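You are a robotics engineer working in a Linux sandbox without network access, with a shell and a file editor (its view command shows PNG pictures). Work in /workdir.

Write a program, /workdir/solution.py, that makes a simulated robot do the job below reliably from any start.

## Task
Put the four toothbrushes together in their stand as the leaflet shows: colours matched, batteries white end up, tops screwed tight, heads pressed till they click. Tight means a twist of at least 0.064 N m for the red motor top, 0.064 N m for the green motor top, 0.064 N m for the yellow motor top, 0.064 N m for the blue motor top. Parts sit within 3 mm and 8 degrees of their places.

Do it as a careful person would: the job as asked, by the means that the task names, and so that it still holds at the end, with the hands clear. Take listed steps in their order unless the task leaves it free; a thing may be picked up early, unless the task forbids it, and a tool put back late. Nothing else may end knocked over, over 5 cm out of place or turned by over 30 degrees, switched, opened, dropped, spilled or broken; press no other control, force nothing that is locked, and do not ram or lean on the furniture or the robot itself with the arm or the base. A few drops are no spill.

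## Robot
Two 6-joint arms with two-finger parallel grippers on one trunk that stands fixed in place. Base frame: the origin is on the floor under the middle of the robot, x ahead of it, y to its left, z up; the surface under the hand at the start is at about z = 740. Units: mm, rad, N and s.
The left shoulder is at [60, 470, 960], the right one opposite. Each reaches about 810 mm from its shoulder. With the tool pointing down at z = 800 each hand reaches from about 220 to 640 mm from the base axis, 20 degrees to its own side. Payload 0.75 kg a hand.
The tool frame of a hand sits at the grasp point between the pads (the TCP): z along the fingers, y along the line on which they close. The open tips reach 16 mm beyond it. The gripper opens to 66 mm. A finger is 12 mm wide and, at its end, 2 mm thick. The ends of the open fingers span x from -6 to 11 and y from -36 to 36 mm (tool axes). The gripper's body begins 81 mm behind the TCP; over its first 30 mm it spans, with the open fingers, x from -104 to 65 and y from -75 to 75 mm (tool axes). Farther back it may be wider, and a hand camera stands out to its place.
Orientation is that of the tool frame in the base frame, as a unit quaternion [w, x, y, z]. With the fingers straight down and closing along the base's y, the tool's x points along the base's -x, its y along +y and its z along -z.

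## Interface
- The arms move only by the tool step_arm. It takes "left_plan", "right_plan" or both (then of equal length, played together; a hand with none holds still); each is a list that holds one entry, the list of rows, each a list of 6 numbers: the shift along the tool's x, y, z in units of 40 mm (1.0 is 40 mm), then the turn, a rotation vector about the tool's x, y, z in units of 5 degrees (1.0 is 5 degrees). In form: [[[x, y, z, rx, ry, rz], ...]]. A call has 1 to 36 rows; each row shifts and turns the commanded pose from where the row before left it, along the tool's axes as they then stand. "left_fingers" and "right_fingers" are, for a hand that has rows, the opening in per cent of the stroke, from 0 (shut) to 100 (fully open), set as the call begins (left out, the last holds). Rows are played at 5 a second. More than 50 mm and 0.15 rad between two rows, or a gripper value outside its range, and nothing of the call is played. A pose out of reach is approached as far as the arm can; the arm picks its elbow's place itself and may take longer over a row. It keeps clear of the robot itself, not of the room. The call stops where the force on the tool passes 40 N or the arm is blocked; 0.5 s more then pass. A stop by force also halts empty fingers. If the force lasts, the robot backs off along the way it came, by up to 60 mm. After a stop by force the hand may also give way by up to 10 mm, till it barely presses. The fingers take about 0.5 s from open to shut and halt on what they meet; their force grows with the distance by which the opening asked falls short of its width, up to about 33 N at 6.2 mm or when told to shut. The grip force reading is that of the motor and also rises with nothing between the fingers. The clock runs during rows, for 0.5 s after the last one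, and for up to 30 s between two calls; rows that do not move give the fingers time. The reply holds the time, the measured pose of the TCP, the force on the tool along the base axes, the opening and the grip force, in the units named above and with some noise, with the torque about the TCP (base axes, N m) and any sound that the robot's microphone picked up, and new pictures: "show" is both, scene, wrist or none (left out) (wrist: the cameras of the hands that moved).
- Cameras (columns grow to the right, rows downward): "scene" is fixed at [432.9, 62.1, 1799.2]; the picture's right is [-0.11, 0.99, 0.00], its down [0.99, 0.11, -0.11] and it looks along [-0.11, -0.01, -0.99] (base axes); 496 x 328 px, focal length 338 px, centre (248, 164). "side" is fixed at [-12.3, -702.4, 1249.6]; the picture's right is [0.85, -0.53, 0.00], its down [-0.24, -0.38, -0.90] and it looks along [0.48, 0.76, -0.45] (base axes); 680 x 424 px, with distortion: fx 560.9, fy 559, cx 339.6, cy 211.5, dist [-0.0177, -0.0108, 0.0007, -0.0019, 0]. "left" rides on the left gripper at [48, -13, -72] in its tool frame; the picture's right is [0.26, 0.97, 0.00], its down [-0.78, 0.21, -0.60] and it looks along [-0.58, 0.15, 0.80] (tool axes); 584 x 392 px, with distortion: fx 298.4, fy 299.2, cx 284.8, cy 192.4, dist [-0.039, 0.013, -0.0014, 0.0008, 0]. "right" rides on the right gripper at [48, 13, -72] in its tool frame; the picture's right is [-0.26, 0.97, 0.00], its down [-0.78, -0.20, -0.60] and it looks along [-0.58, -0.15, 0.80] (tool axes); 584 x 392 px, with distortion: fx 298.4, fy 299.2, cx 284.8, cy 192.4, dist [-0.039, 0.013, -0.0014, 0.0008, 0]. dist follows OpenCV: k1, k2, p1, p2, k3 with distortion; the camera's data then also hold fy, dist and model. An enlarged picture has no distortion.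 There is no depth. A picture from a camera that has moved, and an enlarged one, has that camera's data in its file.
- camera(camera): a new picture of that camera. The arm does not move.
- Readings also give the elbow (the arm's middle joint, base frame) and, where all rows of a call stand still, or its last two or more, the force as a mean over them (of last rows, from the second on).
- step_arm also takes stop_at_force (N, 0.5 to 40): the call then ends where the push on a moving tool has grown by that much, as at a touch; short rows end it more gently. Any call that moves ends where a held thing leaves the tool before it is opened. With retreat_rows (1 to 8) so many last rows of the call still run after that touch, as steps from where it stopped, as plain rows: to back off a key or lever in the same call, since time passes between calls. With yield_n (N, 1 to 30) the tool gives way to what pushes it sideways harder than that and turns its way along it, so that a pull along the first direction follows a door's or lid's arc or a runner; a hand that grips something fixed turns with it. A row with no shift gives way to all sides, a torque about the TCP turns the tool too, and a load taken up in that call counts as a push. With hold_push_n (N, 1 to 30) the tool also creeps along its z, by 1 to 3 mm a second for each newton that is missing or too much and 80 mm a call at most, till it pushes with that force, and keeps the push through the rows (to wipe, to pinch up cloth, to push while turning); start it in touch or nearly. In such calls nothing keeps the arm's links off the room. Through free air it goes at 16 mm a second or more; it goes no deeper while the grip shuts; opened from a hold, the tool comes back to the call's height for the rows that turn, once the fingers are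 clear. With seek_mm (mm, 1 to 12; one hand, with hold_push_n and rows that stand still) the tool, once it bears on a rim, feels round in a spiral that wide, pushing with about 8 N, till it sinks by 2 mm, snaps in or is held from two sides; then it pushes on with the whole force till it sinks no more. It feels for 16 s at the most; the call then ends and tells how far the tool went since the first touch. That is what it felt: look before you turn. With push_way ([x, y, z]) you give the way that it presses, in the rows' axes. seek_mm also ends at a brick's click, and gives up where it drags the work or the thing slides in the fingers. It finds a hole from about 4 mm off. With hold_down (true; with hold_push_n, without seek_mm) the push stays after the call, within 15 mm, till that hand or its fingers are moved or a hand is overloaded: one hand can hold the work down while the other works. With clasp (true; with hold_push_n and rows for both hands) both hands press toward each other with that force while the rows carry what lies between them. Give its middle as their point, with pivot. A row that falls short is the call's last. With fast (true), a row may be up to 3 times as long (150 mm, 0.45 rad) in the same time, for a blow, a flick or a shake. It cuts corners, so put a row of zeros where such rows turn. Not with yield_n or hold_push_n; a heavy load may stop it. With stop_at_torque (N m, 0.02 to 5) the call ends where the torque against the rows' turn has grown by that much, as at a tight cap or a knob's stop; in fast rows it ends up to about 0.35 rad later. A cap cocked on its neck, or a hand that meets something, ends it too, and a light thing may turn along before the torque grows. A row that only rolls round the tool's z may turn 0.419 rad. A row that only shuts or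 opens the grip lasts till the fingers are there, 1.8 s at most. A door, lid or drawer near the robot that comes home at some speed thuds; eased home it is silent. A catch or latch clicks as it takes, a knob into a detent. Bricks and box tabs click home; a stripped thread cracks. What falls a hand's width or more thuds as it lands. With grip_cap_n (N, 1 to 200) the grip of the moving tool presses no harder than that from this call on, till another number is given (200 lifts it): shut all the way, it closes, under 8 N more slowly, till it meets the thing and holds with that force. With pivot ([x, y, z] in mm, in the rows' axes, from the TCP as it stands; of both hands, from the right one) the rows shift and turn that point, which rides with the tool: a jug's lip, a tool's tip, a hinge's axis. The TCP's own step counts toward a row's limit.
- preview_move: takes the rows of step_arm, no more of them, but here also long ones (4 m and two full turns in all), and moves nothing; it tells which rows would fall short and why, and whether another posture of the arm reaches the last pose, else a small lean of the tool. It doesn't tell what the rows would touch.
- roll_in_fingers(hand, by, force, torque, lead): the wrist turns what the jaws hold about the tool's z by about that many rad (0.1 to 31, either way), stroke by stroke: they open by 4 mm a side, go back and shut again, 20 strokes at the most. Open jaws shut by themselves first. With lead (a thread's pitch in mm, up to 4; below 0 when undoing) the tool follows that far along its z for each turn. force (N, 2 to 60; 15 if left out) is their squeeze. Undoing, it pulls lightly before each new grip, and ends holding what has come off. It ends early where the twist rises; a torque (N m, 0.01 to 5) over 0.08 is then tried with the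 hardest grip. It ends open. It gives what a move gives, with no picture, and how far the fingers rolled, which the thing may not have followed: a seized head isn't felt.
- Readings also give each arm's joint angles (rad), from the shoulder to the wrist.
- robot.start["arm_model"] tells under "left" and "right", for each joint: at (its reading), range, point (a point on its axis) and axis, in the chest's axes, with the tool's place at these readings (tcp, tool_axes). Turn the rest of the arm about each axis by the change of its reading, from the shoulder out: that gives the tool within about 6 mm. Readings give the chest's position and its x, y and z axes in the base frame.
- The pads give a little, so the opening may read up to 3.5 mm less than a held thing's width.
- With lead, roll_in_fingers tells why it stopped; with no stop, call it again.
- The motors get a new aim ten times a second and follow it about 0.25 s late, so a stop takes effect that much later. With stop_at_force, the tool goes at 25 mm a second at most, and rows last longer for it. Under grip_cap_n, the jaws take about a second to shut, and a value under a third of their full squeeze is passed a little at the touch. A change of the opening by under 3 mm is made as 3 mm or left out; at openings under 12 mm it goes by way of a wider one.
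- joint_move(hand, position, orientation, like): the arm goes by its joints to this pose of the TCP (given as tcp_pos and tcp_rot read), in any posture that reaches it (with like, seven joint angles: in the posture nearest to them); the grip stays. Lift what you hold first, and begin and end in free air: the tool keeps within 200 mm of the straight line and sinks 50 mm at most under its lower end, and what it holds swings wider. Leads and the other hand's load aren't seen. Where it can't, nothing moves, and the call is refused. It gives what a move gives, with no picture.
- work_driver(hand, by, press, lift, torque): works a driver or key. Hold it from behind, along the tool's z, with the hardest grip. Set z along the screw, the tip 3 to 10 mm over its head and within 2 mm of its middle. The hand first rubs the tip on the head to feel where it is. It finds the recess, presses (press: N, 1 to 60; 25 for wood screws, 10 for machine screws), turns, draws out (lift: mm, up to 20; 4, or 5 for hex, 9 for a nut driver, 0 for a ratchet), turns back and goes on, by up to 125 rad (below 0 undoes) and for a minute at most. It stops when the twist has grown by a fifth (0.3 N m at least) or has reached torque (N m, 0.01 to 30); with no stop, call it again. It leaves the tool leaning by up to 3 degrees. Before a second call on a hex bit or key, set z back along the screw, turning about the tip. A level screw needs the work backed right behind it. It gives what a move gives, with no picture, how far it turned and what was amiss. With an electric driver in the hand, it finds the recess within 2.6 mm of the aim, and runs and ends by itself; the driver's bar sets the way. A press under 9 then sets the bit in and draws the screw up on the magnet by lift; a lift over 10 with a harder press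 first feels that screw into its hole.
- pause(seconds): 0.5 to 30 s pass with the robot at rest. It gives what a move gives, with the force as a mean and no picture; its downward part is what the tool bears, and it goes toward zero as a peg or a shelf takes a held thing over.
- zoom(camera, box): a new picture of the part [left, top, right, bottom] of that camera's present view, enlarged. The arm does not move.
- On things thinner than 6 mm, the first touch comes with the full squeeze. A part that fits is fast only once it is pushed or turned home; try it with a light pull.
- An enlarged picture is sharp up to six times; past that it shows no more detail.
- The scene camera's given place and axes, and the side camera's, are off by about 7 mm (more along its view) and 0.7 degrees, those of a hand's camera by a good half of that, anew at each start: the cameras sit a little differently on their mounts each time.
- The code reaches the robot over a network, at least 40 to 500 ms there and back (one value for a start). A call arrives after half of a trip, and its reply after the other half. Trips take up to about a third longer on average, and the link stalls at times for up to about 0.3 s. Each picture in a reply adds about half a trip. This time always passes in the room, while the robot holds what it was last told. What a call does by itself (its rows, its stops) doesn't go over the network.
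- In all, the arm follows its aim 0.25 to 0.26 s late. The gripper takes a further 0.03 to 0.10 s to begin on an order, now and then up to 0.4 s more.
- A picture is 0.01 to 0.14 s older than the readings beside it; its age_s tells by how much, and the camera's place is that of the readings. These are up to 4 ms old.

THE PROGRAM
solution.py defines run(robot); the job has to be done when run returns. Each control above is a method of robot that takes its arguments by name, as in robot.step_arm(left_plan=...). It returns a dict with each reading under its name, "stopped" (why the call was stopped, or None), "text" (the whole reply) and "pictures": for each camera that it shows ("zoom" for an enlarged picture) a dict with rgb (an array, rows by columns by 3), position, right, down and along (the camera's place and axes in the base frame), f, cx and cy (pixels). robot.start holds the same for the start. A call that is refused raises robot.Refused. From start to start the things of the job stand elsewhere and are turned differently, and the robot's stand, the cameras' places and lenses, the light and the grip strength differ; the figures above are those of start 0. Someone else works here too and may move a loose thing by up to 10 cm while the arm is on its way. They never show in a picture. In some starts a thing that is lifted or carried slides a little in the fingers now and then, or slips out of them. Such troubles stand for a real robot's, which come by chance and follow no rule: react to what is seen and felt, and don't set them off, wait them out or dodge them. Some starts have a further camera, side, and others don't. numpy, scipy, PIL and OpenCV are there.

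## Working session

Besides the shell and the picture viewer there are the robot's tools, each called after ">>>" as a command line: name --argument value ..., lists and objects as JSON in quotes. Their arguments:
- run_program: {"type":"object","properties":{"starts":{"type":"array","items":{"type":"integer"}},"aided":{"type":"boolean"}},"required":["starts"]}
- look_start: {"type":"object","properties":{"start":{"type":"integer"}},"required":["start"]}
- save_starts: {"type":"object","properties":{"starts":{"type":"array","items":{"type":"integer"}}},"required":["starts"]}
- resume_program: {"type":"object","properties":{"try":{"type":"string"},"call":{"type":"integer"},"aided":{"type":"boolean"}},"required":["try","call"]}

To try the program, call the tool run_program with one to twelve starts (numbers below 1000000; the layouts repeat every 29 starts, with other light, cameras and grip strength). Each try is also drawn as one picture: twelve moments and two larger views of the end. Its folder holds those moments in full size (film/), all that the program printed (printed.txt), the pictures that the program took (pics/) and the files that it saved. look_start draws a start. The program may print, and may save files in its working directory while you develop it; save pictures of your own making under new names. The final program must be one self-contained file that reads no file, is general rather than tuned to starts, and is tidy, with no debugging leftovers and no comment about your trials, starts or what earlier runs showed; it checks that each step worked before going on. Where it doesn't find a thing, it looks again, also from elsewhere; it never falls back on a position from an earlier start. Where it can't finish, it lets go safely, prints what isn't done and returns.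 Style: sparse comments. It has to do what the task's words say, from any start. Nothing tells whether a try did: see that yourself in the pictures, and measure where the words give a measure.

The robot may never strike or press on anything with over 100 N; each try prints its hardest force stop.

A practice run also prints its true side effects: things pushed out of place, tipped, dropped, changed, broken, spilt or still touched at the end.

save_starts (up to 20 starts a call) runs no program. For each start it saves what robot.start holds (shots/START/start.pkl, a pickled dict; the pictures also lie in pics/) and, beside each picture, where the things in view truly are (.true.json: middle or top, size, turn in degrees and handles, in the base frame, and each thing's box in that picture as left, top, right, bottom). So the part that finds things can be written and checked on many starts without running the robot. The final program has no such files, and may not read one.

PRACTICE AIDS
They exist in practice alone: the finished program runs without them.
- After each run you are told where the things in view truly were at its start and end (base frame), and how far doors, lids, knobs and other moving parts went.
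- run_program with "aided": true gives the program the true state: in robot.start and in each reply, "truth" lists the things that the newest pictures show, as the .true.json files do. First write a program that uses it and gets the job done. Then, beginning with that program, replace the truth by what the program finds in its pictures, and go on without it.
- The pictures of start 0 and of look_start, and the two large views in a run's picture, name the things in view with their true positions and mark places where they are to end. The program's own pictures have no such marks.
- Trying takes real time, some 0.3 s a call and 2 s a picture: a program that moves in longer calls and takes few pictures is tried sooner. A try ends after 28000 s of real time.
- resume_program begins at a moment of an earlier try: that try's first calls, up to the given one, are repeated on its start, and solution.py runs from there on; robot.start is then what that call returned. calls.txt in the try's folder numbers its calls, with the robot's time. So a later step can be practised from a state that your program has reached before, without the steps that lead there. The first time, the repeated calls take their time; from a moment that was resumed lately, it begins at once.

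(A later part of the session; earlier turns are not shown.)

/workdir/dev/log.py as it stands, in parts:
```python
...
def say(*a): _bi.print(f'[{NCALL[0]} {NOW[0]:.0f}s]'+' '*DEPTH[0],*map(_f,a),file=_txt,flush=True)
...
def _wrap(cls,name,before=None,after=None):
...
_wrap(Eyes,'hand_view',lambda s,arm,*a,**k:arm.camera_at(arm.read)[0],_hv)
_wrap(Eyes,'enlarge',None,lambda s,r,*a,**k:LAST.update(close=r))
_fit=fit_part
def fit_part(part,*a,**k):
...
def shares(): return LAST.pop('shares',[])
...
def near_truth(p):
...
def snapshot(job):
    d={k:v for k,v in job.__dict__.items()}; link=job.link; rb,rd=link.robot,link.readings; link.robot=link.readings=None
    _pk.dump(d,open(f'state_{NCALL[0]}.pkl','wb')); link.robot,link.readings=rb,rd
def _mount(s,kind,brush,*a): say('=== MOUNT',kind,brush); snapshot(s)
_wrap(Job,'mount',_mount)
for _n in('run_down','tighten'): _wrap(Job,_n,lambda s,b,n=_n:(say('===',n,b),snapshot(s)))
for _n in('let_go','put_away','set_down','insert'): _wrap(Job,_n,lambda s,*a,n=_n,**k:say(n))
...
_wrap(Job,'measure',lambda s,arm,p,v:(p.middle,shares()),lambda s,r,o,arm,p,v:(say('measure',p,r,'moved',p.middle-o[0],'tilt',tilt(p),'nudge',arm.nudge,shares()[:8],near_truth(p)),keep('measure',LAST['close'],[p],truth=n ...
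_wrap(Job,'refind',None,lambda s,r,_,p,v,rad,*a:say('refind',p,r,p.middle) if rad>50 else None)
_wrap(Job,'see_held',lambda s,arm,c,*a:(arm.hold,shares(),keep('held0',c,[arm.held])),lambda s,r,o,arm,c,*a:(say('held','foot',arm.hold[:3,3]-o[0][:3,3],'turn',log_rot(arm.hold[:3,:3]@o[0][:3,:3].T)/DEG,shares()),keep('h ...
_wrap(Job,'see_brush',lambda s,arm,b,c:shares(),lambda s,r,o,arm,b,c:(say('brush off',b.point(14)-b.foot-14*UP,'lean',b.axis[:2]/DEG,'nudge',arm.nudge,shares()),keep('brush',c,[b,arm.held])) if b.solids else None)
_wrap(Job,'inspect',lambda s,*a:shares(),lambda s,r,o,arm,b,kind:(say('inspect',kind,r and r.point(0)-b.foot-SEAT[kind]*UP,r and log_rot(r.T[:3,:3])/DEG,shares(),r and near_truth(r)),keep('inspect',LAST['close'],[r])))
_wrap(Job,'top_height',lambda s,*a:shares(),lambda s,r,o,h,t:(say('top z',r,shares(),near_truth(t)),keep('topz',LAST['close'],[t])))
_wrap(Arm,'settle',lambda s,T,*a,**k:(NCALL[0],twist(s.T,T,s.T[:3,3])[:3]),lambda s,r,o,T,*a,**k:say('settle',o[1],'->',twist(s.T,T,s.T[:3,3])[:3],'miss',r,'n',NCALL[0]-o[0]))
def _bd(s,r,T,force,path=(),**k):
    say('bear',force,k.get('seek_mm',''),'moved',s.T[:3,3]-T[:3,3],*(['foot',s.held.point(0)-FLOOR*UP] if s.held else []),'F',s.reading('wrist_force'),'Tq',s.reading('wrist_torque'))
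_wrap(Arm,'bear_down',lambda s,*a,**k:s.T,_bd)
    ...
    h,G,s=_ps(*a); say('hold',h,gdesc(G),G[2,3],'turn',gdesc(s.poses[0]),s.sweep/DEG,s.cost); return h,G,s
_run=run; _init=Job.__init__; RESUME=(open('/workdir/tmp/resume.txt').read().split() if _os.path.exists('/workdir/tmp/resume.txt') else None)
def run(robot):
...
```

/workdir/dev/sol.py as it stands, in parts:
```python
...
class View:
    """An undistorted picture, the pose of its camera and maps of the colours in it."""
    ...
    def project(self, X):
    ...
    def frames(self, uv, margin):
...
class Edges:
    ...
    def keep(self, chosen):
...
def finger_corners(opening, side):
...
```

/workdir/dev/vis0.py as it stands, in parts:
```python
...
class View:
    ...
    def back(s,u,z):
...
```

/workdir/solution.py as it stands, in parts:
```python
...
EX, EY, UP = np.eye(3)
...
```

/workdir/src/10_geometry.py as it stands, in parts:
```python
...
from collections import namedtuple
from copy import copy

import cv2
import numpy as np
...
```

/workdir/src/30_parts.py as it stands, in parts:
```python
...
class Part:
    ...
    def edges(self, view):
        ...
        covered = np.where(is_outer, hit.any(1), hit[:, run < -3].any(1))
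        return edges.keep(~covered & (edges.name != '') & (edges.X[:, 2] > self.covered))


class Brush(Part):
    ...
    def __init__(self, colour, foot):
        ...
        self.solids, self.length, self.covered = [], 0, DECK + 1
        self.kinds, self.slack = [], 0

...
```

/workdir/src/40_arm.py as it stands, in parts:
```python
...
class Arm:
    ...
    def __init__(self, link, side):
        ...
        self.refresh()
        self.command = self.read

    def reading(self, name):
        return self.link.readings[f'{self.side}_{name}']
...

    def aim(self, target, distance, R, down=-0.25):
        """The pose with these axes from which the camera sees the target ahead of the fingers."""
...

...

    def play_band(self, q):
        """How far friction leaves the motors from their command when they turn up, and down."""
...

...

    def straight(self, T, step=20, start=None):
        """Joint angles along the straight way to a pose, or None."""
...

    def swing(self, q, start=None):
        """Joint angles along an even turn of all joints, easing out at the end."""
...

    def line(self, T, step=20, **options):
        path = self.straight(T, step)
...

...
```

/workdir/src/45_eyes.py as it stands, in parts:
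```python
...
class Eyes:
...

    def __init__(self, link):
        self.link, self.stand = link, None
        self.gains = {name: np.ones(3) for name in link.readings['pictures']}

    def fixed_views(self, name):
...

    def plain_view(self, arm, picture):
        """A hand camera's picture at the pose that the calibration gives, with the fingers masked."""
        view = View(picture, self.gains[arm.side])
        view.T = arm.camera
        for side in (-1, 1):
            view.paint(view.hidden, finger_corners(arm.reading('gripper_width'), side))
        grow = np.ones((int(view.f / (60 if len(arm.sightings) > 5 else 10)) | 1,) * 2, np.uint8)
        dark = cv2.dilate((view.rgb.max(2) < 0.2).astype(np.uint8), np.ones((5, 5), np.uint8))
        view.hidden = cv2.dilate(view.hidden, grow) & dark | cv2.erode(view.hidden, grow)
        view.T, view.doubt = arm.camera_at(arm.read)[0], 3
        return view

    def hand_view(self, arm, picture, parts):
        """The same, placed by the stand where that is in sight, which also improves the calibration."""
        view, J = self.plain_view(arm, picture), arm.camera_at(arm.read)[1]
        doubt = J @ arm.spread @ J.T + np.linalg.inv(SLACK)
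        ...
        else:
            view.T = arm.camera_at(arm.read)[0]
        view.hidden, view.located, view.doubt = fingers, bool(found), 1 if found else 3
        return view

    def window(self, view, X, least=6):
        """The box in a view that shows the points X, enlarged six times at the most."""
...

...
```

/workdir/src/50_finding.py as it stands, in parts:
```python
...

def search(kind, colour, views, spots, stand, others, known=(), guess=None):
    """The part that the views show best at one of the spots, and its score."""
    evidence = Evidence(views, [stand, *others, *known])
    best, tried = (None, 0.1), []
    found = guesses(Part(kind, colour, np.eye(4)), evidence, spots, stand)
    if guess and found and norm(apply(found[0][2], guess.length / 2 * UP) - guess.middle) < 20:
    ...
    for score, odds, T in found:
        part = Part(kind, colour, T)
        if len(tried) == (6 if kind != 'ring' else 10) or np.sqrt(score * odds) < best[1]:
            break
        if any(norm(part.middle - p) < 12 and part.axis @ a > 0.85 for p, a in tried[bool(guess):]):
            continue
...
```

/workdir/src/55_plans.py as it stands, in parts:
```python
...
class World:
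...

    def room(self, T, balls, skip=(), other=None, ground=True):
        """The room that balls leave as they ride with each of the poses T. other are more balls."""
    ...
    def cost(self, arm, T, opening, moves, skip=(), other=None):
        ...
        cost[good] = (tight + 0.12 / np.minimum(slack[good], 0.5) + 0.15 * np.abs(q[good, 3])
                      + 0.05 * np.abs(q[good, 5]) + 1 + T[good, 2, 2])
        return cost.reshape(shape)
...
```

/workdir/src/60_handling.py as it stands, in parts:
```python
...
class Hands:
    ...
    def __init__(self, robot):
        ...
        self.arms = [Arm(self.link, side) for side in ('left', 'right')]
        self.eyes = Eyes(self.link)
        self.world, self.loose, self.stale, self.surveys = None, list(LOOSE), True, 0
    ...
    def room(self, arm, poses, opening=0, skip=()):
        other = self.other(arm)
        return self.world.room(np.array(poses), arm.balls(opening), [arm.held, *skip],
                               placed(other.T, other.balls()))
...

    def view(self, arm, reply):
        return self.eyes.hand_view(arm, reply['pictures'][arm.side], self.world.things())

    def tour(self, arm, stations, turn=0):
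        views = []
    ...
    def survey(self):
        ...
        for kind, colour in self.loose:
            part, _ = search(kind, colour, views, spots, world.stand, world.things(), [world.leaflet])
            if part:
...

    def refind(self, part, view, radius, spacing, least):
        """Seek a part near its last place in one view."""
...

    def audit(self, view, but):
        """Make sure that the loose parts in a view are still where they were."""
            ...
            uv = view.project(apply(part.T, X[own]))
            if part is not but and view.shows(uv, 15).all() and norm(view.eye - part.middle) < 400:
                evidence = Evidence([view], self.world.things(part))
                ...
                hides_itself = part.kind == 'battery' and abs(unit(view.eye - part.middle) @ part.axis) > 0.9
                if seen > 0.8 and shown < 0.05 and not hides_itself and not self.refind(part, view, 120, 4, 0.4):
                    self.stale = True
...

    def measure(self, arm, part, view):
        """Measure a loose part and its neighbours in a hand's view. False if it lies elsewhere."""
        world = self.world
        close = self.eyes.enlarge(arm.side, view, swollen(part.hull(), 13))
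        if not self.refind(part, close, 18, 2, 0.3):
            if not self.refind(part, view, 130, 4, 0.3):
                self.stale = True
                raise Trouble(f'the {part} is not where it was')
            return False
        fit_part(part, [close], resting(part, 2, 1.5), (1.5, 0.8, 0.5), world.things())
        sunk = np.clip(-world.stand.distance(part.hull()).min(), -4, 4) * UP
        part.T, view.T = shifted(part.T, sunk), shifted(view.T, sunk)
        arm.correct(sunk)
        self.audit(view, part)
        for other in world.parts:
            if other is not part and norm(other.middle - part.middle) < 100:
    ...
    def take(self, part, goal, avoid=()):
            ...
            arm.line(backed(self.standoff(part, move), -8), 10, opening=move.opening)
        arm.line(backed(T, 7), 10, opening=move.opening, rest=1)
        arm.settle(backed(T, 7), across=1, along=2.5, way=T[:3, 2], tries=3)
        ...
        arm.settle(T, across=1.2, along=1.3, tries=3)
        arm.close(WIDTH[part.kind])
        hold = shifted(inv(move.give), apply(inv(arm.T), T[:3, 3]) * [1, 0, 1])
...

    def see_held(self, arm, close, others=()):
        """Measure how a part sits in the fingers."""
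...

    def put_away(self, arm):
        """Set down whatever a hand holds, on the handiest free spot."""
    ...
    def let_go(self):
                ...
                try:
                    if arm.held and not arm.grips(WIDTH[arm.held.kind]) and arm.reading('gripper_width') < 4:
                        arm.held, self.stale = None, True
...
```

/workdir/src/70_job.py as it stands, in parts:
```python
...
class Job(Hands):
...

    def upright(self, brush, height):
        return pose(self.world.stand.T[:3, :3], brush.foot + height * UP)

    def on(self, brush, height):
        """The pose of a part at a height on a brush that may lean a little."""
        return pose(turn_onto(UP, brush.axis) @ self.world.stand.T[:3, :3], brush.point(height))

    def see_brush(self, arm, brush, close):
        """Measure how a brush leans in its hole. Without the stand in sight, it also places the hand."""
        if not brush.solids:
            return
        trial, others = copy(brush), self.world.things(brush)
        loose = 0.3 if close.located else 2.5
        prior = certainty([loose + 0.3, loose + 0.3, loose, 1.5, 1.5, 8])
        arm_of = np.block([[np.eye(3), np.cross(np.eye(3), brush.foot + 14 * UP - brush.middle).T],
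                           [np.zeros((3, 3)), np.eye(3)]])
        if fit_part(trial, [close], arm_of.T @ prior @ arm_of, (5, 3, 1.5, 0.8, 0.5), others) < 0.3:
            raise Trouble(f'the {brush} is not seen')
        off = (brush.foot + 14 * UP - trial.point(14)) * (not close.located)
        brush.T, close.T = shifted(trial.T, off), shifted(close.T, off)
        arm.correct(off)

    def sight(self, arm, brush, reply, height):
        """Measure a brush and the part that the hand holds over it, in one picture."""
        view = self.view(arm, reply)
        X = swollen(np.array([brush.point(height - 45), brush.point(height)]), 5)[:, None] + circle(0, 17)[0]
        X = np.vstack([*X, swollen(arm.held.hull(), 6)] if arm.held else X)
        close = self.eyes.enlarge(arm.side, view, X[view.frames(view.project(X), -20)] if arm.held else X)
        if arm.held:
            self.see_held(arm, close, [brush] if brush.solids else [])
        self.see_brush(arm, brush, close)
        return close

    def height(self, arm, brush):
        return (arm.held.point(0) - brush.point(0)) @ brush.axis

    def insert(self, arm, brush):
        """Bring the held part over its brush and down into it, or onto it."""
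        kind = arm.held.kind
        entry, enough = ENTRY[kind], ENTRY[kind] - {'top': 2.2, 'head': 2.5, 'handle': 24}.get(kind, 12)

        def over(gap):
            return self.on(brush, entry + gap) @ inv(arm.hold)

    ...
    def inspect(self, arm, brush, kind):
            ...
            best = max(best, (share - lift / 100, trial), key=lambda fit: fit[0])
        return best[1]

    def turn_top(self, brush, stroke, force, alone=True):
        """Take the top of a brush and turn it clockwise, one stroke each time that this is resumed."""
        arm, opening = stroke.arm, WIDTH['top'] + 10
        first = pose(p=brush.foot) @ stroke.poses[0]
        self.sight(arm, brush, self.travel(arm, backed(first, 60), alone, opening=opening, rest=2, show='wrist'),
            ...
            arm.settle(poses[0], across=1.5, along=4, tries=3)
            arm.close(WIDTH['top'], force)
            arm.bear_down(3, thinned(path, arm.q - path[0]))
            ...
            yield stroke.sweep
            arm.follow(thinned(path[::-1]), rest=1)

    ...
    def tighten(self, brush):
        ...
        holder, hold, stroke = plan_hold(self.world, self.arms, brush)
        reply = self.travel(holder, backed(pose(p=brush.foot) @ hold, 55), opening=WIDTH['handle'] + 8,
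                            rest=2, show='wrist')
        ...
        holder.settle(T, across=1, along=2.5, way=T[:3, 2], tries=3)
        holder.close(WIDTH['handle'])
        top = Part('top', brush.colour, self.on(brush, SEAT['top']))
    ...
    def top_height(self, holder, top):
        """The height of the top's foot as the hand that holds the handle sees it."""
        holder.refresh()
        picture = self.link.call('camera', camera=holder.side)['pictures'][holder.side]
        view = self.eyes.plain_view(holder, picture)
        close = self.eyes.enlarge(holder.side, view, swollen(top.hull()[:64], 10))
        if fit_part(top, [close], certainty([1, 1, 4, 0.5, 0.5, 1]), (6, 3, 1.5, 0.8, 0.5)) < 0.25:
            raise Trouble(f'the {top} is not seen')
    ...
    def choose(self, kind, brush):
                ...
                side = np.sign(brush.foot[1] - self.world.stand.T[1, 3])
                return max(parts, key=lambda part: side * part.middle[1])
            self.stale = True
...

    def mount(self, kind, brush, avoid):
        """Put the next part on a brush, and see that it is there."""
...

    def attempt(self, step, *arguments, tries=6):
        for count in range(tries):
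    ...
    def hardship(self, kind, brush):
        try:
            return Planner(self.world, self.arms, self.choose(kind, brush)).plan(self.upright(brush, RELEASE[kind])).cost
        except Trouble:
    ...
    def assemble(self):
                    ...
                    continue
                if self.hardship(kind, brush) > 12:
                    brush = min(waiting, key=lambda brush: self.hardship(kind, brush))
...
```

```bash
cd /workdir && python3 - <<'E'
import re
def sub(f,a,b,new):
    s=open(f).read(); i=s.index(a); j=s.index(b,i) if b else len(s); open(f,'w').write(s[:i]+new+s[j:])
def rep(f,a,b):
    s=open(f).read(); assert s.count(a)==1,(f,a,s.count(a)); open(f,'w').write(s.replace(a,b))
f='src/40_arm.py'
rep(f,"        self.command = self.read\n\n    def reading","        self.command, self.sense, self.wider = self.read, np.ones(6), np.zeros(6)\n\n    def reading")
sub(f,"    def play_band(self, q):","    def straight(",'''    def lag(self, q, sense):
        """How far friction leaves the motors from their command as they turn up (1) or down (-1)."""
        load = self.weight(q)[1]
        return np.where(sense > 0, [-2.3, -1.3 * load, -5.5, -2, 0.5, -3],
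                        [2.3, 3.7 * load, 2.5, 2, 4, 3]) * 1e-3 - sense * self.wider

    def follow(self, path, opening=None, rest=0, free=True, **options):
        """Go through true joint angles, one to a row, with commands that take up the friction."""
        at, before, commands = self.read, self.sense, [self.command]
        for q in path:
            want = q - self.error(q)
            moves = np.abs(want - at) > 8e-4
            self.sense = np.where(moves, np.sign(want - at), self.sense)
            at = np.where(moves, want, at)
            commands.append(np.where(moves, at - self.lag(q, self.sense), commands[-1]))
        reply = self.play(commands + commands[-1:] * rest, opening, **options)
        if free:
            surprise = (self.read - at) * (commands[-1] != commands[0])
            self.command = self.command + 0.55 * surprise
            self.wider = np.clip(self.wider - 0.06 * surprise * (self.sense - before), -1.5e-3, 6e-3)
        return reply

    def play(self, commands, opening=None, show=None, **options):
        """Send a chain of motor commands, of which the first is the present one."""
        rows, A = [], self.chain(commands[0])[0]
        for a, b in zip(commands, commands[1:]):
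            D = inv(A) @ self.chain(b)[0]
            count = int(max(norm(D[:3, 3]) / 44, norm(log_rot(D[:3, :3])) / 0.135)) + 1
            for k in range(1, count + 1):
                B = self.chain(a + (b - a) * k / count)[0]
                D, A = inv(A) @ B, B
                rows.append(np.r_[D[:3, 3] / 40, log_rot(D[:3, :3]) / (5 * DEG)].tolist())
        if opening is not None:
            self.opening = float(np.clip(opening, 0, STROKE))
            options[f'{self.side}_fingers'] = 100 * self.opening / STROKE
        rows = rows or [[0.0] * 6]
        while rows:
            batch, rows = rows[:36], rows[36:]
            if show and not rows:
                options['show'] = show
            reply = self.link.call('step_arm', **{f'{self.side}_plan': [batch]}, **options)
            if reply['stopped']:
                break
        self.refresh()
        self.command = commands[-1]
        if reply['stopped']:
            self.command = self.read
        elif 'hold_push_n' in options:
            self.recover_command(A[:3, :3])
        if reply['stopped'] and 'hold_push_n' not in options:
            raise Trouble(reply['stopped'])
        return reply

    def recover_command(self, R):
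        """A push has moved the command. It has kept its axes R; the joints with little play tell the rest."""
        guess = self.read - self.lag(self.q, self.sense)
        J = self.jacobian(guess, np.zeros(3))[3:]
        gain = J.T * np.array([2, 14, 6, 3, 3, 4])[:, None] ** 2
        self.command = guess + gain @ np.linalg.solve(J @ gain, log_rot(R @ self.chain(guess)[0][:3, :3].T))

''')
sub(f,"    def line(self, T",None,'''    def foot(self, T):
        """The point that fine moves are for: the foot of the held part, else the grasp point."""
        return (T @ self.hold if self.held else T)[:3, 3]

    def line(self, T, step=20, **options):
        """Go straight. The shoulder has much play, so the other joints spare it a small turn back."""
        path = self.straight(T, step)
        if path is None:
            raise Trouble('the straight way is out of reach')
        ahead = (np.array(path)[:, 1] - self.q[1]) * self.sense[1]
        behind = np.maximum.accumulate(np.maximum(ahead, 0)) - ahead
        if behind.max() < 0.01:
            K = np.linalg.inv(self.jacobian(path[-1], self.foot(T))) * [0.15, 0.15, 0.7, 0.01, 0.01, 0.01]
            path = path + np.outer(behind * self.sense[1], K @ K[1] / (K[1] @ K[1]))
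        return self.follow(path, **options)

    def settle(self, T, step, across, along, way=UP, **options):
        """Go to a pose, and correct till it is met closely enough across a way and along it."""
        self.line(T, step, rest=1, **options)
        for _ in range(3):
            off = self.foot(T) - self.foot(self.T)
            if norm(np.cross(off, way)) < across and abs(off @ way) < along:
                break
            self.line(shifted(T, -np.clip(off @ way, -along / 2, along / 2) * way), rest=1)

    def close(self, width, force=200):
        self.follow([], opening=0, rest=3, grip_cap_n=force)
        if not self.grips(width):
            raise Trouble('the fingers did not close on the part')

    def grips(self, width):
        return -3.5 < self.reading('gripper_width') - width < 1.5

    def open(self, opening):
        self.held = None
        self.follow([], opening=opening, rest=2)

    def bear_down(self, force, path=(), rest=0, **options):
        """Keep pushing straight down, through a path or at rest. The shoulder's play is taken up first."""
        self.sense = np.where(np.arange(6) == 1, 1, self.sense)
        play = (self.read - self.lag(self.q, self.sense) - self.command) * (np.arange(6) == 1)
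        if play[1] > 0.008:
            self.play([self.command, self.command + play])
        return self.follow(path, rest=rest, free=False, hold_push_n=force,
                           push_way=(-self.T[2, :3]).tolist(), **options)

    def press(self, forces):
        """Press straight down with one force after the other, till it clicks; then ease off."""
        start, trim = self.T, np.zeros(6)
        J = self.jacobian(self.q, start[:3, 3])
        self.sense = np.where(J[2] < 0, 1, -1)
        lag = self.lag(self.q, self.sense)
        for force in forces:
            T = shifted(start, (self.T[2, 3] - start[2, 3]) * UP)
            q = self.solve_all(T)[0]
            reply = self.play([self.command] + [q - self.error(q) - lag - force * SOFTNESS * J[2] + trim] * 3)
            trim += 0.7 * np.linalg.solve(J, twist(self.T, T, T[:3, 3]) * [1, 1, 0, 1, 1, 1])
            clicked = any(word in reply['text'] for word in ('click', 'snap'))
            if clicked:
                break
        self.play([self.command] + [self.read - lag] * 2)
        return clicked
''')
f='src/45_eyes.py'
rep(f,"""    def __init__(self, link):
        self.link, self.stand = link, None
        self.gains = {name: np.ones(3) for name in link.readings['pictures']}
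""","""    def __init__(self, link, arms):
        self.link, self.arms, self.stand = link, arms, None
        self.gains = {name: np.ones(3) for name in link.readings['pictures']}
        self.lenses = {arm: View(link.readings['pictures'][arm.side], np.ones(3)) for arm in arms}
""")
sub(f,"    def plain_view(","    def hand_view(",'''    def plain_view(self, arm, picture):
        """A hand camera's picture at the pose that the calibration gives, with the fingers masked."""
        view = View(picture, self.gains[arm.side])
        for hand in self.arms:
            hand.refresh()
        view.T, view.doubt = arm.T @ arm.camera @ inv(arm.read_pose() @ arm.mount) @ view.given, 3
        for hand, side in product(self.arms, (-1, 1)):
            if hand is arm or side * unit(view.eye - hand.T[:3, 3]) @ hand.T[:3, 1] > -0.3:
                view.paint(view.hidden, apply(hand.T, finger_corners(hand.reading('gripper_width'), side)))
        grow = np.ones((int(view.f / (60 if len(arm.sightings) > 5 else 10)) | 1,) * 2, np.uint8)
        dark = cv2.dilate((view.rgb.max(2) < 0.2).astype(np.uint8), np.ones((5, 5), np.uint8))
        view.hidden = cv2.dilate(view.hidden, grow) & dark | cv2.erode(view.hidden, grow)
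        return view

''')
rep(f,"""        else:
            view.T = arm.camera_at(arm.read)[0]
""","""        else:
            view.T = arm.T @ arm.camera
""")
sub(f,"    def window(",None,'''    def zoom(self, name, view, X):
        """The part of a view that shows the points X, enlarged six times at the most."""
        uv = view.project(X)
        half = view.size / 2 * np.clip((np.ptp(uv, axis=0) / view.size).max(), 1 / 6, 1)
        middle = np.clip((uv.min(0) + uv.max(0)) / 2, half, view.size - half)
        box = [int(round(x)) for x in np.r_[middle - half, middle + half]]
        return self.link.call('zoom', camera=name, box=box)['pictures']['zoom']

    def enlarge(self, name, view, X):
        close = View(self.zoom(name, view, X), self.gains[name])
        close.T = view.T @ inv(view.given) @ close.given
        return close

    def close_up(self, arm, X):
        lens = self.lenses[arm]
        lens.T = arm.T @ arm.camera
        shown = lens.frames(lens.project(X), -20)
        return self.plain_view(arm, self.zoom(arm.side, lens, X[shown] if shown.any() else X))
''')
rep('src/10_geometry.py',"from copy import copy\n","from copy import copy\nfrom itertools import product\n")
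f='src/30_parts.py'
rep(f,"""        return edges.keep(~covered & (edges.name != '') & (edges.X[:, 2] > self.covered))
""","""        spaced = np.diff(np.cumsum(norm(np.cross(edges.along, ray)) + 0.1) // 1, prepend=0) > 0
        return edges.keep(spaced & ~covered & (edges.name != '') & (edges.X[:, 2] > self.covered))
""")
f='src/55_plans.py'
rep(f,"""                      + 0.05 * np.abs(q[good, 5]) + 1 + T[good, 2, 2])""","""                      + 0.05 * np.abs(q[good, 5]) + 0.4 / (q[good, 2] - 0.19) ** 2 + 1 + T[good, 2, 2])""")
E
sed -n 1,22p src/10_geometry.py; grep -n "def " src/10_geometry.py | tr '\n' ' '; sed -n '/^def locate/,$p' src/35_stand.py
```

```text
"""Assemble four toothbrushes in their stand with two soft arms and their cameras.

The stand serves as the calibration target for arms and cameras. Parts are found by colour and
measured by fitting their outlines. Lengths are in mm; poses are 4x4 matrices in the base frame.
"""
from collections import namedtuple
from copy import copy
from itertools import product

import cv2
import numpy as np
from scipy.ndimage import distance_transform_edt
from scipy.spatial.transform import Rotation

cv2.setNumThreads(1)
EX, EY, UP = np.eye(3)
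DEG = np.pi / 180


class Trouble(Exception):
    """A step did not work out."""

26:def rot(a, i, j): 35:def rot_x(a): 39:def rot_y(a): 43:def rot_z(a): 47:def exp_rot(v): 51:def log_rot(R): 55:def norm(v): 59:def unit(v): 64:def dot(a, b): 68:def pose(R=np.eye(3), p=(0, 0, 0)): 77:def apply(T, X): 83:def placed(T, balls): 87:def shifted(T, d): 91:def twisted(T, d, about): 97:def twist(A, B, about): 102:def turn_onto(a, b): 110:def angle(a, b): 114:def certainty(sigmas, axes=np.eye(3)): 120:def ramp(x, lo, hi): def locate(view, stand, prior, reach):
    """Move the camera so that stand and mat fit its picture, from reach pixels off at most. Gives
    what the edges alone tell of a further twist (information, gradient), or None."""
    start = view.T
    for pixels in np.geomspace(max(reach, 2), 1.5, 3 + int(np.log2(max(reach, 2)))):
        offset, J, count = stand.edges(view).search(view, max(pixels, 2), view.eye)
        pull, step = prior @ twist(view.T, start, view.eye), np.zeros(6)
        for _ in range(3):
            weight = robust(offset + J @ step, pixels / 2.5) * 2
            H, g = J.T @ (J * weight[:, None]), -J.T @ (weight * offset)
            step = np.linalg.solve(H + prior, g + pull)
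        view.T = twisted(view.T, step, view.eye)
    if (np.abs(offset + J @ step) < 0.6).sum() < max(60, 0.45 * count):
        view.T = start
        return None
    return H, g - H @ step
```

```bash
cd /workdir && cat > tmp/ed.py <<'E'
def sub(f,a,b,new):
    f='/workdir/'+f; s=open(f).read(); i=s.index(a); j=s.index(b,i) if b else len(s); open(f,'w').write(s[:i]+new+s[j:])
def rep(f,a,b):
    f='/workdir/'+f; s=open(f).read(); assert s.count(a)==1,(f,a,s.count(a)); open(f,'w').write(s.replace(a,b))
E
python3 - <<'E'
import sys; sys.path.insert(0,'/workdir/tmp')
from ed import *
f='src/40_arm.py'
rep(f,"    def aim(self,",'''    def bulk(self, *poses):
        """The forearm as it stands and the hand, there and at more poses, as balls."""
        elbow, wrist = self.chain(self.q)[1][2:4] + self.base
        forearm = np.c_[np.linspace(elbow, wrist, 8), np.full(8, 42)]
        return np.vstack([forearm] + [placed(T, self.balls()) for T in (self.T, *poses)])

    def aim(self,''')
f='src/50_finding.py'
rep(f,"def search(kind, colour, views, spots, stand, others, known=(), guess=None):","def search(kind, colour, views, spots, stand, others, known=()):")
rep(f,'''at one of the spots, and its score."""''','''at one of the spots, or None."""''')
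sub(f,"    found = guesses(Part(kind, colour, np.eye(4))","        part = Part(kind, colour, T)","    for score, odds, T in guesses(Part(kind, colour, np.eye(4)), evidence, spots, stand):\n")
rep(f,"tried[bool(guess):]","tried")
rep(f,"""share)
    return best""","""share)
    return best[0]


def slides(arm, views, others):
    \"\"\"Poses between the fingers that explain the colours in the views, the best first.\"\"\"
    part, evidence, found = arm.held, Evidence(views, others), []
    X, normals, names = part.surface()
    X, pad = X - part.length / 2 * UP, apply(arm.T, 9 * UP)
    for tip in np.arange(-96, 97, 12) * DEG:
        R = arm.T[:3, :3] @ rot_y(tip) @ arm.hold[:3, :3]
        reach = np.array([WIDTH[part.kind] / 2 + 3, part.length / 2 + 6])
        steps = grid(*np.c_[-reach, reach], 2.5)
        middles = pad + steps[:, :2] @ [np.cross(arm.T[:3, 1], R[:, 2]), R[:, 2]]
        score = np.prod([evidence.share(name, middles, X[names == name] @ R.T, normals[names == name] @ R.T)
                         for name in set(names)], 0)
        found += [(score[k], pose(R, middles[k] - part.length / 2 * R[:, 2])) for k in np.argsort(-score)[[0, 6]]]
    return [T for _, T in sorted(found, key=lambda guess: -guess[0])[:8]]""")
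f='src/60_handling.py'
rep(f,"Eyes(self.link)","Eyes(self.link, self.arms)")
sub(f,"        other = self.other(arm)\n        return self.world.room(","    def swing(","""        return self.world.room(np.array(poses), arm.balls(opening), [arm.held, *skip], self.other(arm).bulk())

""")
sub(f,"    def view(self, arm, reply):","    def tour(",'''    def view(self, arm, reply=None):
        reply = reply or self.link.call('camera', camera=arm.side)
        return self.eyes.hand_view(arm, reply['pictures'][arm.side], self.world.things())

    def watch(self, spy, target, skip, poses=(), tried=()):
        """Post a hand where it sees a point from aside while the other goes through some poses."""
        world, other = self.world, self.other(spy)
        R = tool_axes(np.arange(-100, 101, 10) * DEG, np.arange(25, 66, 10)[:, None] * DEG).reshape(-1, 3, 3)
        T = np.array([spy.aim(target, distance, axes) for axes in R for distance in (190, 225, 260)])
        sights = apply(T, spy.camera[:3, 3]) - target
        rays = pose(np.array([turn_onto(UP, way) for way in unit(sights)]), target)
        beam = np.c_[np.outer(np.arange(8, 170, 7), UP), np.full(24, 4)]
        free = world.room(rays, beam, skip, placed((*poses, other.T)[0], other.balls()), ground=False)
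        behind = world.leaflet.distance(apply(rays, np.outer(np.arange(40, 400, 20), -UP))).min(1)
        cost = (world.cost(spy, T, STROKE, [(0, 0), (30, 0)], other=other.bulk(*poses)) + 3 * ramp(free, 8, -8)
                + ramp(behind, 30, 10) + 4 * rays[:, 2, 2] ** 2 + norm(sights) / 150)
        for view in tried:
            cost += 3 * ramp(unit(sights) @ unit(view.eye - target), 0.85, 0.97)
        for _ in range(4):
            k = cost.argmin()
            try:
                return self.view(spy, self.travel(spy, T[k], alone=False, opening=STROKE, rest=2, show='wrist'))
            except Trouble:
                cost[norm(T[:, :3, 3] - T[k, :3, 3]) < 50] = np.inf
        raise Trouble(f'the {spy.side} hand finds no place to watch from')

''')
rep(f,"part, _ = search(kind","part = search(kind")
sub(f,"    def refind(self","    def audit(",'''    def refind(self, part, view, radius):
        """Seek a part near its last place in one view."""
        stand, others = self.world.stand, self.world.things(part)
        starts = [shifted(part.T, min(radius / 3, 7) * way) for way in (0 * UP, EX, -EX, EY, -EY)]
        perched = self.world.perched(part)
        found = not perched and search(part.kind, part.colour, [view], around(part.middle, radius, 1.5 + radius / 50),
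                                       stand, others)
        best = (0.45, None)
        for T in starts + ([found.T] if found else []):
            trial = Part(part.kind, part.colour, T)
            share = fit_part(trial, [view], resting(trial, 5, 2), (6, 3.5, 2, 1.2, 0.8), others)
            share -= 0.02 * abs(stand.distance(trial.hull()).min()) * (not perched)
            if share > best[0] + 0.02:
                best = (share, trial.T)
        part.T = part.T if best[1] is None else best[1]
        return best[1] is not None

''')
rep(f,"not self.refind(part, view, 120, 4, 0.4):","not self.refind(part, view, 120):")
rep(f,"            if part is not but and view.shows","            if part is not but and not self.world.perched(part) and view.shows")
sub(f,"    def measure(self","        self.audit(view, part)\n        for other",'''    def measure(self, arm, part, view):
        """Measure a loose part and its neighbours in a hand's view. False if it lies elsewhere."""
        world, before = self.world, part.middle
        if not self.refind(part, view, 20) and not self.refind(part, view, 130):
            self.stale = True
            raise Trouble(f'the {part} is not where it was')
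        if norm(part.middle - before) > 30:
            return False
        close = self.eyes.close_up(arm, swollen(part.hull(), 10))
        self.refind(part, close, 6)
        if not world.perched(part):
            sunk = np.clip(-world.stand.distance(part.hull()).min(), -5, 5) * UP
            part.T, view.T = shifted(part.T, sunk), shifted(view.T, sunk)
            arm.correct(sunk)
''')
sub(f,"        arm.line(backed(T, 7), 10, opening","        arm.close(WIDTH[part.kind])",'''        arm.settle(backed(T, 8), 10, 1.2, 3, T[:3, 2], opening=move.opening)
        arm.settle(T, 4, 1.5, 1.5)
''')
sub(f,"    def see_held(self","    def put_away(",'''    def see_held(self, arm, views, others=()):
        """Measure how a part sits in the fingers, even if it has slid or swung in them."""
        part, best = arm.held, (0.3, None)
        if arm.reading('gripper_width') < 2:
            raise Trouble(f'the {part} has slipped out')
        for view in views:
            view.doubt = 0.2
        starts = [part.T]
        for count, T in enumerate(starts):
            trial = Part(part.kind, part.colour, T)
            share = fit_part(trial, views, certainty([3, 1, 3, 1.5, 6, 1.5], arm.T[:3, :3]), others=others)
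            if share > best[0] + 0.03:
                best = (share, trial.T)
            if best[0] > 0.7:
                break
            if count == 0:
                starts += slides(arm, views, others)
        if best[1] is None:
            raise Trouble(f'the {part} is not seen in the fingers')
        arm.hold = inv(arm.T) @ best[1]
        arm.refresh()

    def set_down(self, arm, goal, opening):
        part = arm.held
        reply = self.travel(arm, shifted(goal @ inv(arm.hold), 40 * UP), rest=2, show='wrist')
        view = self.view(arm, reply)
        self.audit(view, part)
        self.see_held(arm, [view])
        self.see_held(arm, [self.eyes.close_up(arm, swollen(part.hull(), 10))])
        T = goal @ inv(arm.hold)
        arm.line(shifted(T, 25 * UP), 8)
        arm.line(shifted(T, 3 * UP), 6)
        arm.bear_down(1.5, rest=6)
        arm.open(opening)
        part.T = shifted(goal, (part.middle - apply(goal, part.length / 2 * UP)) * [1, 1, 0])
        self.withdraw(arm, prefer=-arm.T[:3, 2])

''')
rep(f,"if arm.held and not arm.grips(WIDTH[arm.held.kind]) and arm.reading('gripper_width') < 4:","if arm.held and arm.reading('gripper_width') < 2:")
f='src/55_plans.py'
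rep(f,"    def room(self, T, balls",'''    def perched(self, part):
        return any(norm((part.middle - brush.foot)[:2]) < 15 for brush in self.brushes.values())

    def room(self, T, balls''')
f='src/30_parts.py'
rep(f,"self.kinds, self.slack = [], 0","self.kinds, self.slack, self.newcomer = [], 0, None")
f='src/70_job.py'
sub(f,"    def upright(self","    def turn_top(",'''    def on(self, brush, height):
        return pose(self.world.stand.T[:3, :3], brush.point(height))

    def align(self, arm, view, brush, height):
        """Shift a view, and the hand with it, so that a brush is seen in its place near a height."""
        if brush.solids:
            trial, loose = copy(brush), 0.7 if view.located else 1.5
            trial.covered = max(brush.covered, FLOOR + min(height, SEAT['ring']) - 45)
            prior = certainty([loose] * 3 + [0.01] * 3)
            if fit_part(trial, [view], prior, (4, 2.5, 1.5, 0.8, 0.5), self.world.things(brush)) > 0.3:
                view.T = shifted(view.T, brush.point(height) - trial.point(height))
                arm.correct(brush.point(height) - trial.point(height))

    def sight(self, arm, brush, views):
        """Measure where the held part is over a brush, in a view of each hand."""
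        for hand, view in zip(self.arms, views):
            self.align(hand, view, brush, ENTRY[arm.held.kind])
        self.see_held(arm, views, [brush] if brush.solids else [])

    def insert(self, arm, brush):
        """Bring the held part over its brush and down into it, or onto it, while the other hand watches."""
        part, spy = arm.held, self.other(arm)
        kind, entry = part.kind, ENTRY[part.kind]
        enough, clear = entry - {'top': 2.2, 'head': 2.5, 'handle': 24}.get(kind, 12), max(brush.length - entry, 0)

        def over(gap):
            return self.on(brush, entry + gap) @ inv(arm.hold)

        def height():
            return part.point(0)[2] - FLOOR

        self.travel(arm, over(clear + 26))
        seen = self.watch(spy, brush.point(entry + 5), [brush, part], [over(clear + 7), over(RELEASE[kind] - entry)])
        self.sight(arm, brush, [seen if hand is spy else self.view(arm) for hand in self.arms])
        if self.world.cost(arm, over(0), arm.reading('gripper_width'), [(0, 0), (0, 20)], [part]) == np.inf:
            raise Trouble(f'the {part} has slid too far in the fingers')
        for attempt in range(5):
            if abs(height() - entry - clear - 22) > 8 or norm((part.point(0) - brush.foot)[:2]) > 6:
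                arm.line(over(clear + 20), 6)
            arm.line(over(clear + 7), 4, rest=2)
            X = np.vstack([swollen(part.hull(), 5), circle(brush.point(entry - 25), 17)[0]])
            self.sight(arm, brush, [self.eyes.close_up(hand, X) for hand in self.arms])
            arm.settle(over(clear / 2 + 3), 2.5, 0.7, 2)
            arm.line(over(-1), 2, free=False)
            arm.bear_down(2.5, rest=4 + (entry - min(RELEASE[kind], entry - 9)) // 3)
            if height() > enough:
                arm.bear_down(4, rest=3, seek_mm=3)
            if height() < enough:
                return
            arm.line(shifted(arm.T, (entry + clear + 22 - height()) * UP), 6)
        raise Trouble(f'the {part} does not go in')

    def inspect(self, spy, brush, part):
        """Look for a part that was let go on a brush, if need be from more sides. True if it is there."""
        seat, tried = SEAT[part.kind], []
        part.T, part.covered = self.on(brush, seat), FLOOR + (ENTRY[part.kind] + 1) * (part.kind in ('handle', 'battery'))
        for count in range(4):
            if count or np.abs(spy.q - PARK).max() < 0.3:
                spy = self.other(spy) if count % 2 else spy
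                self.park(self.other(spy))
                tried.append(self.watch(spy, brush.point(max(seat + 15, ENTRY[part.kind] + 5)), [brush], tried=tried))
            close = self.eyes.close_up(spy, swollen(np.vstack([part.hull(), brush.point(seat - 20)]), 12))
            self.align(spy, close, brush, seat)
            best = (0.45, None)
            for lift in (0, 5, 10, 16):
                trial = copy(part)
                trial.T = shifted(part.T, lift * UP)
                share = fit_part(trial, [close], certainty([0.4, 0.4, 3, 0.5, 0.5, 15]), others=self.world.things(brush))
                if share > best[0] + 0.03:
                    best = (share, trial.T)
            if best[1] is not None:
                part.T = best[1]
                break
        part.covered = -np.inf
        return best[1] is not None

''')
sub(f,"        first = pose(p=brush.foot)","            arm.close(WIDTH['top'], force)",'''        poses = pose(p=brush.foot) @ stroke.poses
        self.view(arm, self.travel(arm, backed(poses[0], 60), alone, opening=opening, rest=2, show='wrist'))
        path = list(arm.solve_all(poses)[0])
        while True:
            arm.settle(poses[0], 10, 1.5, 4)
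''')
rep(f,"arm.follow(thinned(path[::-1]), rest=1)","arm.follow(thinned(path[::-1]))")
sub(f,"        reply = self.travel(holder,","        holder.close(",'''        T = pose(p=brush.foot) @ hold
        self.view(holder, self.travel(holder, backed(T, 55), opening=WIDTH['handle'] + 8, rest=2, show='wrist'))
        holder.settle(backed(T, 22), 10, 1.5, 3, T[:3, 2])
        holder.settle(T, 8, 1.2, 2.5, T[:3, 2])
''')
sub(f,"        holder.refresh()\n        picture","        if fit_part(top,","        close = self.eyes.close_up(holder, swollen(top.hull()[:64], 10))\n")
sub(f,"    def mount(self","    def attempt(",'''    def place(self, part, brush, avoid):
        """Take a part and let it go on a brush. Gives the hand that has watched."""
        for _ in range(4):
            move = self.take(part, self.on(brush, RELEASE[part.kind]), avoid)
            if move.final:
                break
            self.set_down(move.arm, move.goal, move.opening)
        else:
            raise Trouble(f'no grip on the {part} suits its place')
        arm = move.arm
        avoid.append(move.take)
        self.insert(arm, brush)
        if part.kind == 'head':
            arm.press(range(8, 33, 4))
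        arm.open(move.opening)
        self.world.parts.remove(part)
        self.loose.remove((part.kind, part.colour))
        brush.newcomer = part
        self.withdraw(arm, distance=55)
        return self.other(arm)

    def mount(self, kind, brush, avoid):
        """Put the next part on a brush, and see that it sits right."""
        spy = self.arms[0] if brush.newcomer else self.place(self.choose(kind, brush), brush, avoid)
        part = brush.newcomer
        seen = self.inspect(spy, brush, part)
        brush.newcomer = None
        if seen and part.point(0)[2] - FLOOR - SEAT[kind] < (8.5 if kind == 'top' else 2.5):
            return brush.add(kind)
        self.loose.append((part.kind, part.colour))
        self.world.parts.append(part)
        self.stale = self.stale or not seen
        raise Trouble(f'the {part} is not in its place')

''')
rep(f,"""                return max(parts, key=lambda part: side * part.middle[1])""","""                return max(parts, key=lambda part: (self.world.perched(part), side * part.middle[1]))""")
rep(f,"self.upright(brush, RELEASE[kind])).cost","self.on(brush, RELEASE[kind])).cost")
rep(f,"""                if self.hardship(kind, brush) > 12:""","""                if self.hardship(kind, brush) > 14:""")
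f='dev/log.py'
sub(f,"_wrap(Eyes,'enlarge'","_fit=fit_part","_wrap(Eyes,'close_up',None,lambda s,r,*a,**k:LAST.update(close=r))\n")
rep(f,"if rad>50 else None)","if rad>50 or not r else None)")
sub(f,"_wrap(Job,'see_held'","_wrap(Job,'top_height'",'''def _sh(s,r,o,arm,vs,*a):
    say('held','foot',arm.held.point(0)-o[0][:3,3],'turn',log_rot(arm.held.T[:3,:3]@o[0][:3,:3].T)/DEG,shares())
    for v in vs: keep('held',v,[arm.held,*(a[0] if a else [])])
_wrap(Job,'see_held',lambda s,arm,c,*a:(arm.held.T,shares()),_sh)
_wrap(Job,'align',lambda s,arm,v,*a:(v.eye.copy(),shares()),lambda s,r,o,arm,v,b,h:say('align',arm,v.eye-o[0],shares()) if b.solids else None)
_wrap(Job,'watch',None,lambda s,v,o,spy,t,*a,**k:say('watch',spy,'from',(v.eye-t).round()))
_wrap(Job,'inspect',lambda s,*a:shares(),lambda s,r,o,arm,b,p:(say('inspect',p,r,p.point(0)-b.foot-SEAT[p.kind]*UP,log_rot(p.T[:3,:3])/DEG,shares(),near_truth(p)),keep('inspect',LAST['close'],[p,b])))
''')
sub(f,"_wrap(Arm,'settle'","def _bd(","""_wrap(Arm,'settle',lambda s,T,*a,**k:NCALL[0],lambda s,r,o,T,*a,**k:say('settle',s.foot(T)-s.foot(s.T),'n',NCALL[0]-o,'bend',s.q[2]-.19))
""")
rep(f,"*(['foot',s.held.point(0)-FLOOR*UP] if s.held else [])","*(['foot',s.held.point(0)-min((b.foot for b in JOB[0].world.brushes.values()),key=lambda f:norm(f-s.held.point(0)))] if s.held else [])")
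rep(f,"def _mount(s,kind,brush,*a): say(","def _mount(s,kind,brush,*a): JOB[0]=s; say(")
rep(f,"(say('===',n,b),snapshot(s))","(say('===',n,b),JOB.__setitem__(0,s),snapshot(s))")
rep(f,"""    link=job.link; rb""" if 0 else "d={k:v for k,v in job.__dict__.items()}; link=job.link;","d={k:v for k,v in job.__dict__.items()}; link=job.link;")
E
python3 build.py log.py; python3 -m pyflakes solution.py 2>&1 | head; grep -n "upright\|play_band\|\.enlarge\|see_brush" src/*.py dev/log.py; grep -n "def distance" -A22 src/35_stand.py
```

```text
python3.13: No module named pyflakes
src/45_eyes.py:17:        middle = self.enlarge(name, whole, np.array([[x, y, MAT] for x in (300, 560) for y in (-220, 320)]))
src/45_eyes.py:26:        return [self.enlarge(name, whole, tile) for tile in tiles]
24:    def distance(self, X):
25-        """The distance from the table, the mat, the cups on it and the stand."""
26-        x, y, z = np.moveaxis(apply(inv(self.T), X), -1, 0)
27-        cups = np.hypot(x + 30, np.abs(np.abs(y) - 205) - 30) - 10.5
28-        d = z - TABLE
29-        for side, top in ((np.maximum(np.abs(x) - 120, np.abs(y) - 325), MAT), (cups, MAT + 8),
30-                          (np.maximum(np.abs(x) - 40, np.abs(y) - 125), DECK)):
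31-            d = np.minimum(d, np.where(z < top, np.maximum(side, z - top), np.hypot(np.maximum(side, 0), z - top)))
32-        return d
33-
34-    def patches(self):
35-        """Points in the stand's own axes by the colour that they have."""
36-        out = {c: np.array([[-26 + dx, y + dy, DECK] for dx in (-4, 4) for dy in (-14, 0, 14)])
37-               for c, y in zip(self.colours, PLACES)}
38-        out['light'] = np.array([[x, y, DECK] for x in (-26, 0, 32) for y in (-120, -62, 0, 62, 120)])
39-        return out
40-
41-    def edges(self, view):
42-        pieces = [(*side, 'light') for side in rectangle(self.T, -40, 40, -125, 125, DECK, 4)]
43-        for colour, y in zip(self.colours, PLACES):
44-            label = rectangle(self.T, -34, -18, y - 20, y + 20, DECK + 0.5, 4)
45-            pieces += [(*side, 'vivid') for side in label]
46-            pieces.append((*circle(self.hole(colour), 13.65), 'dark'))
```

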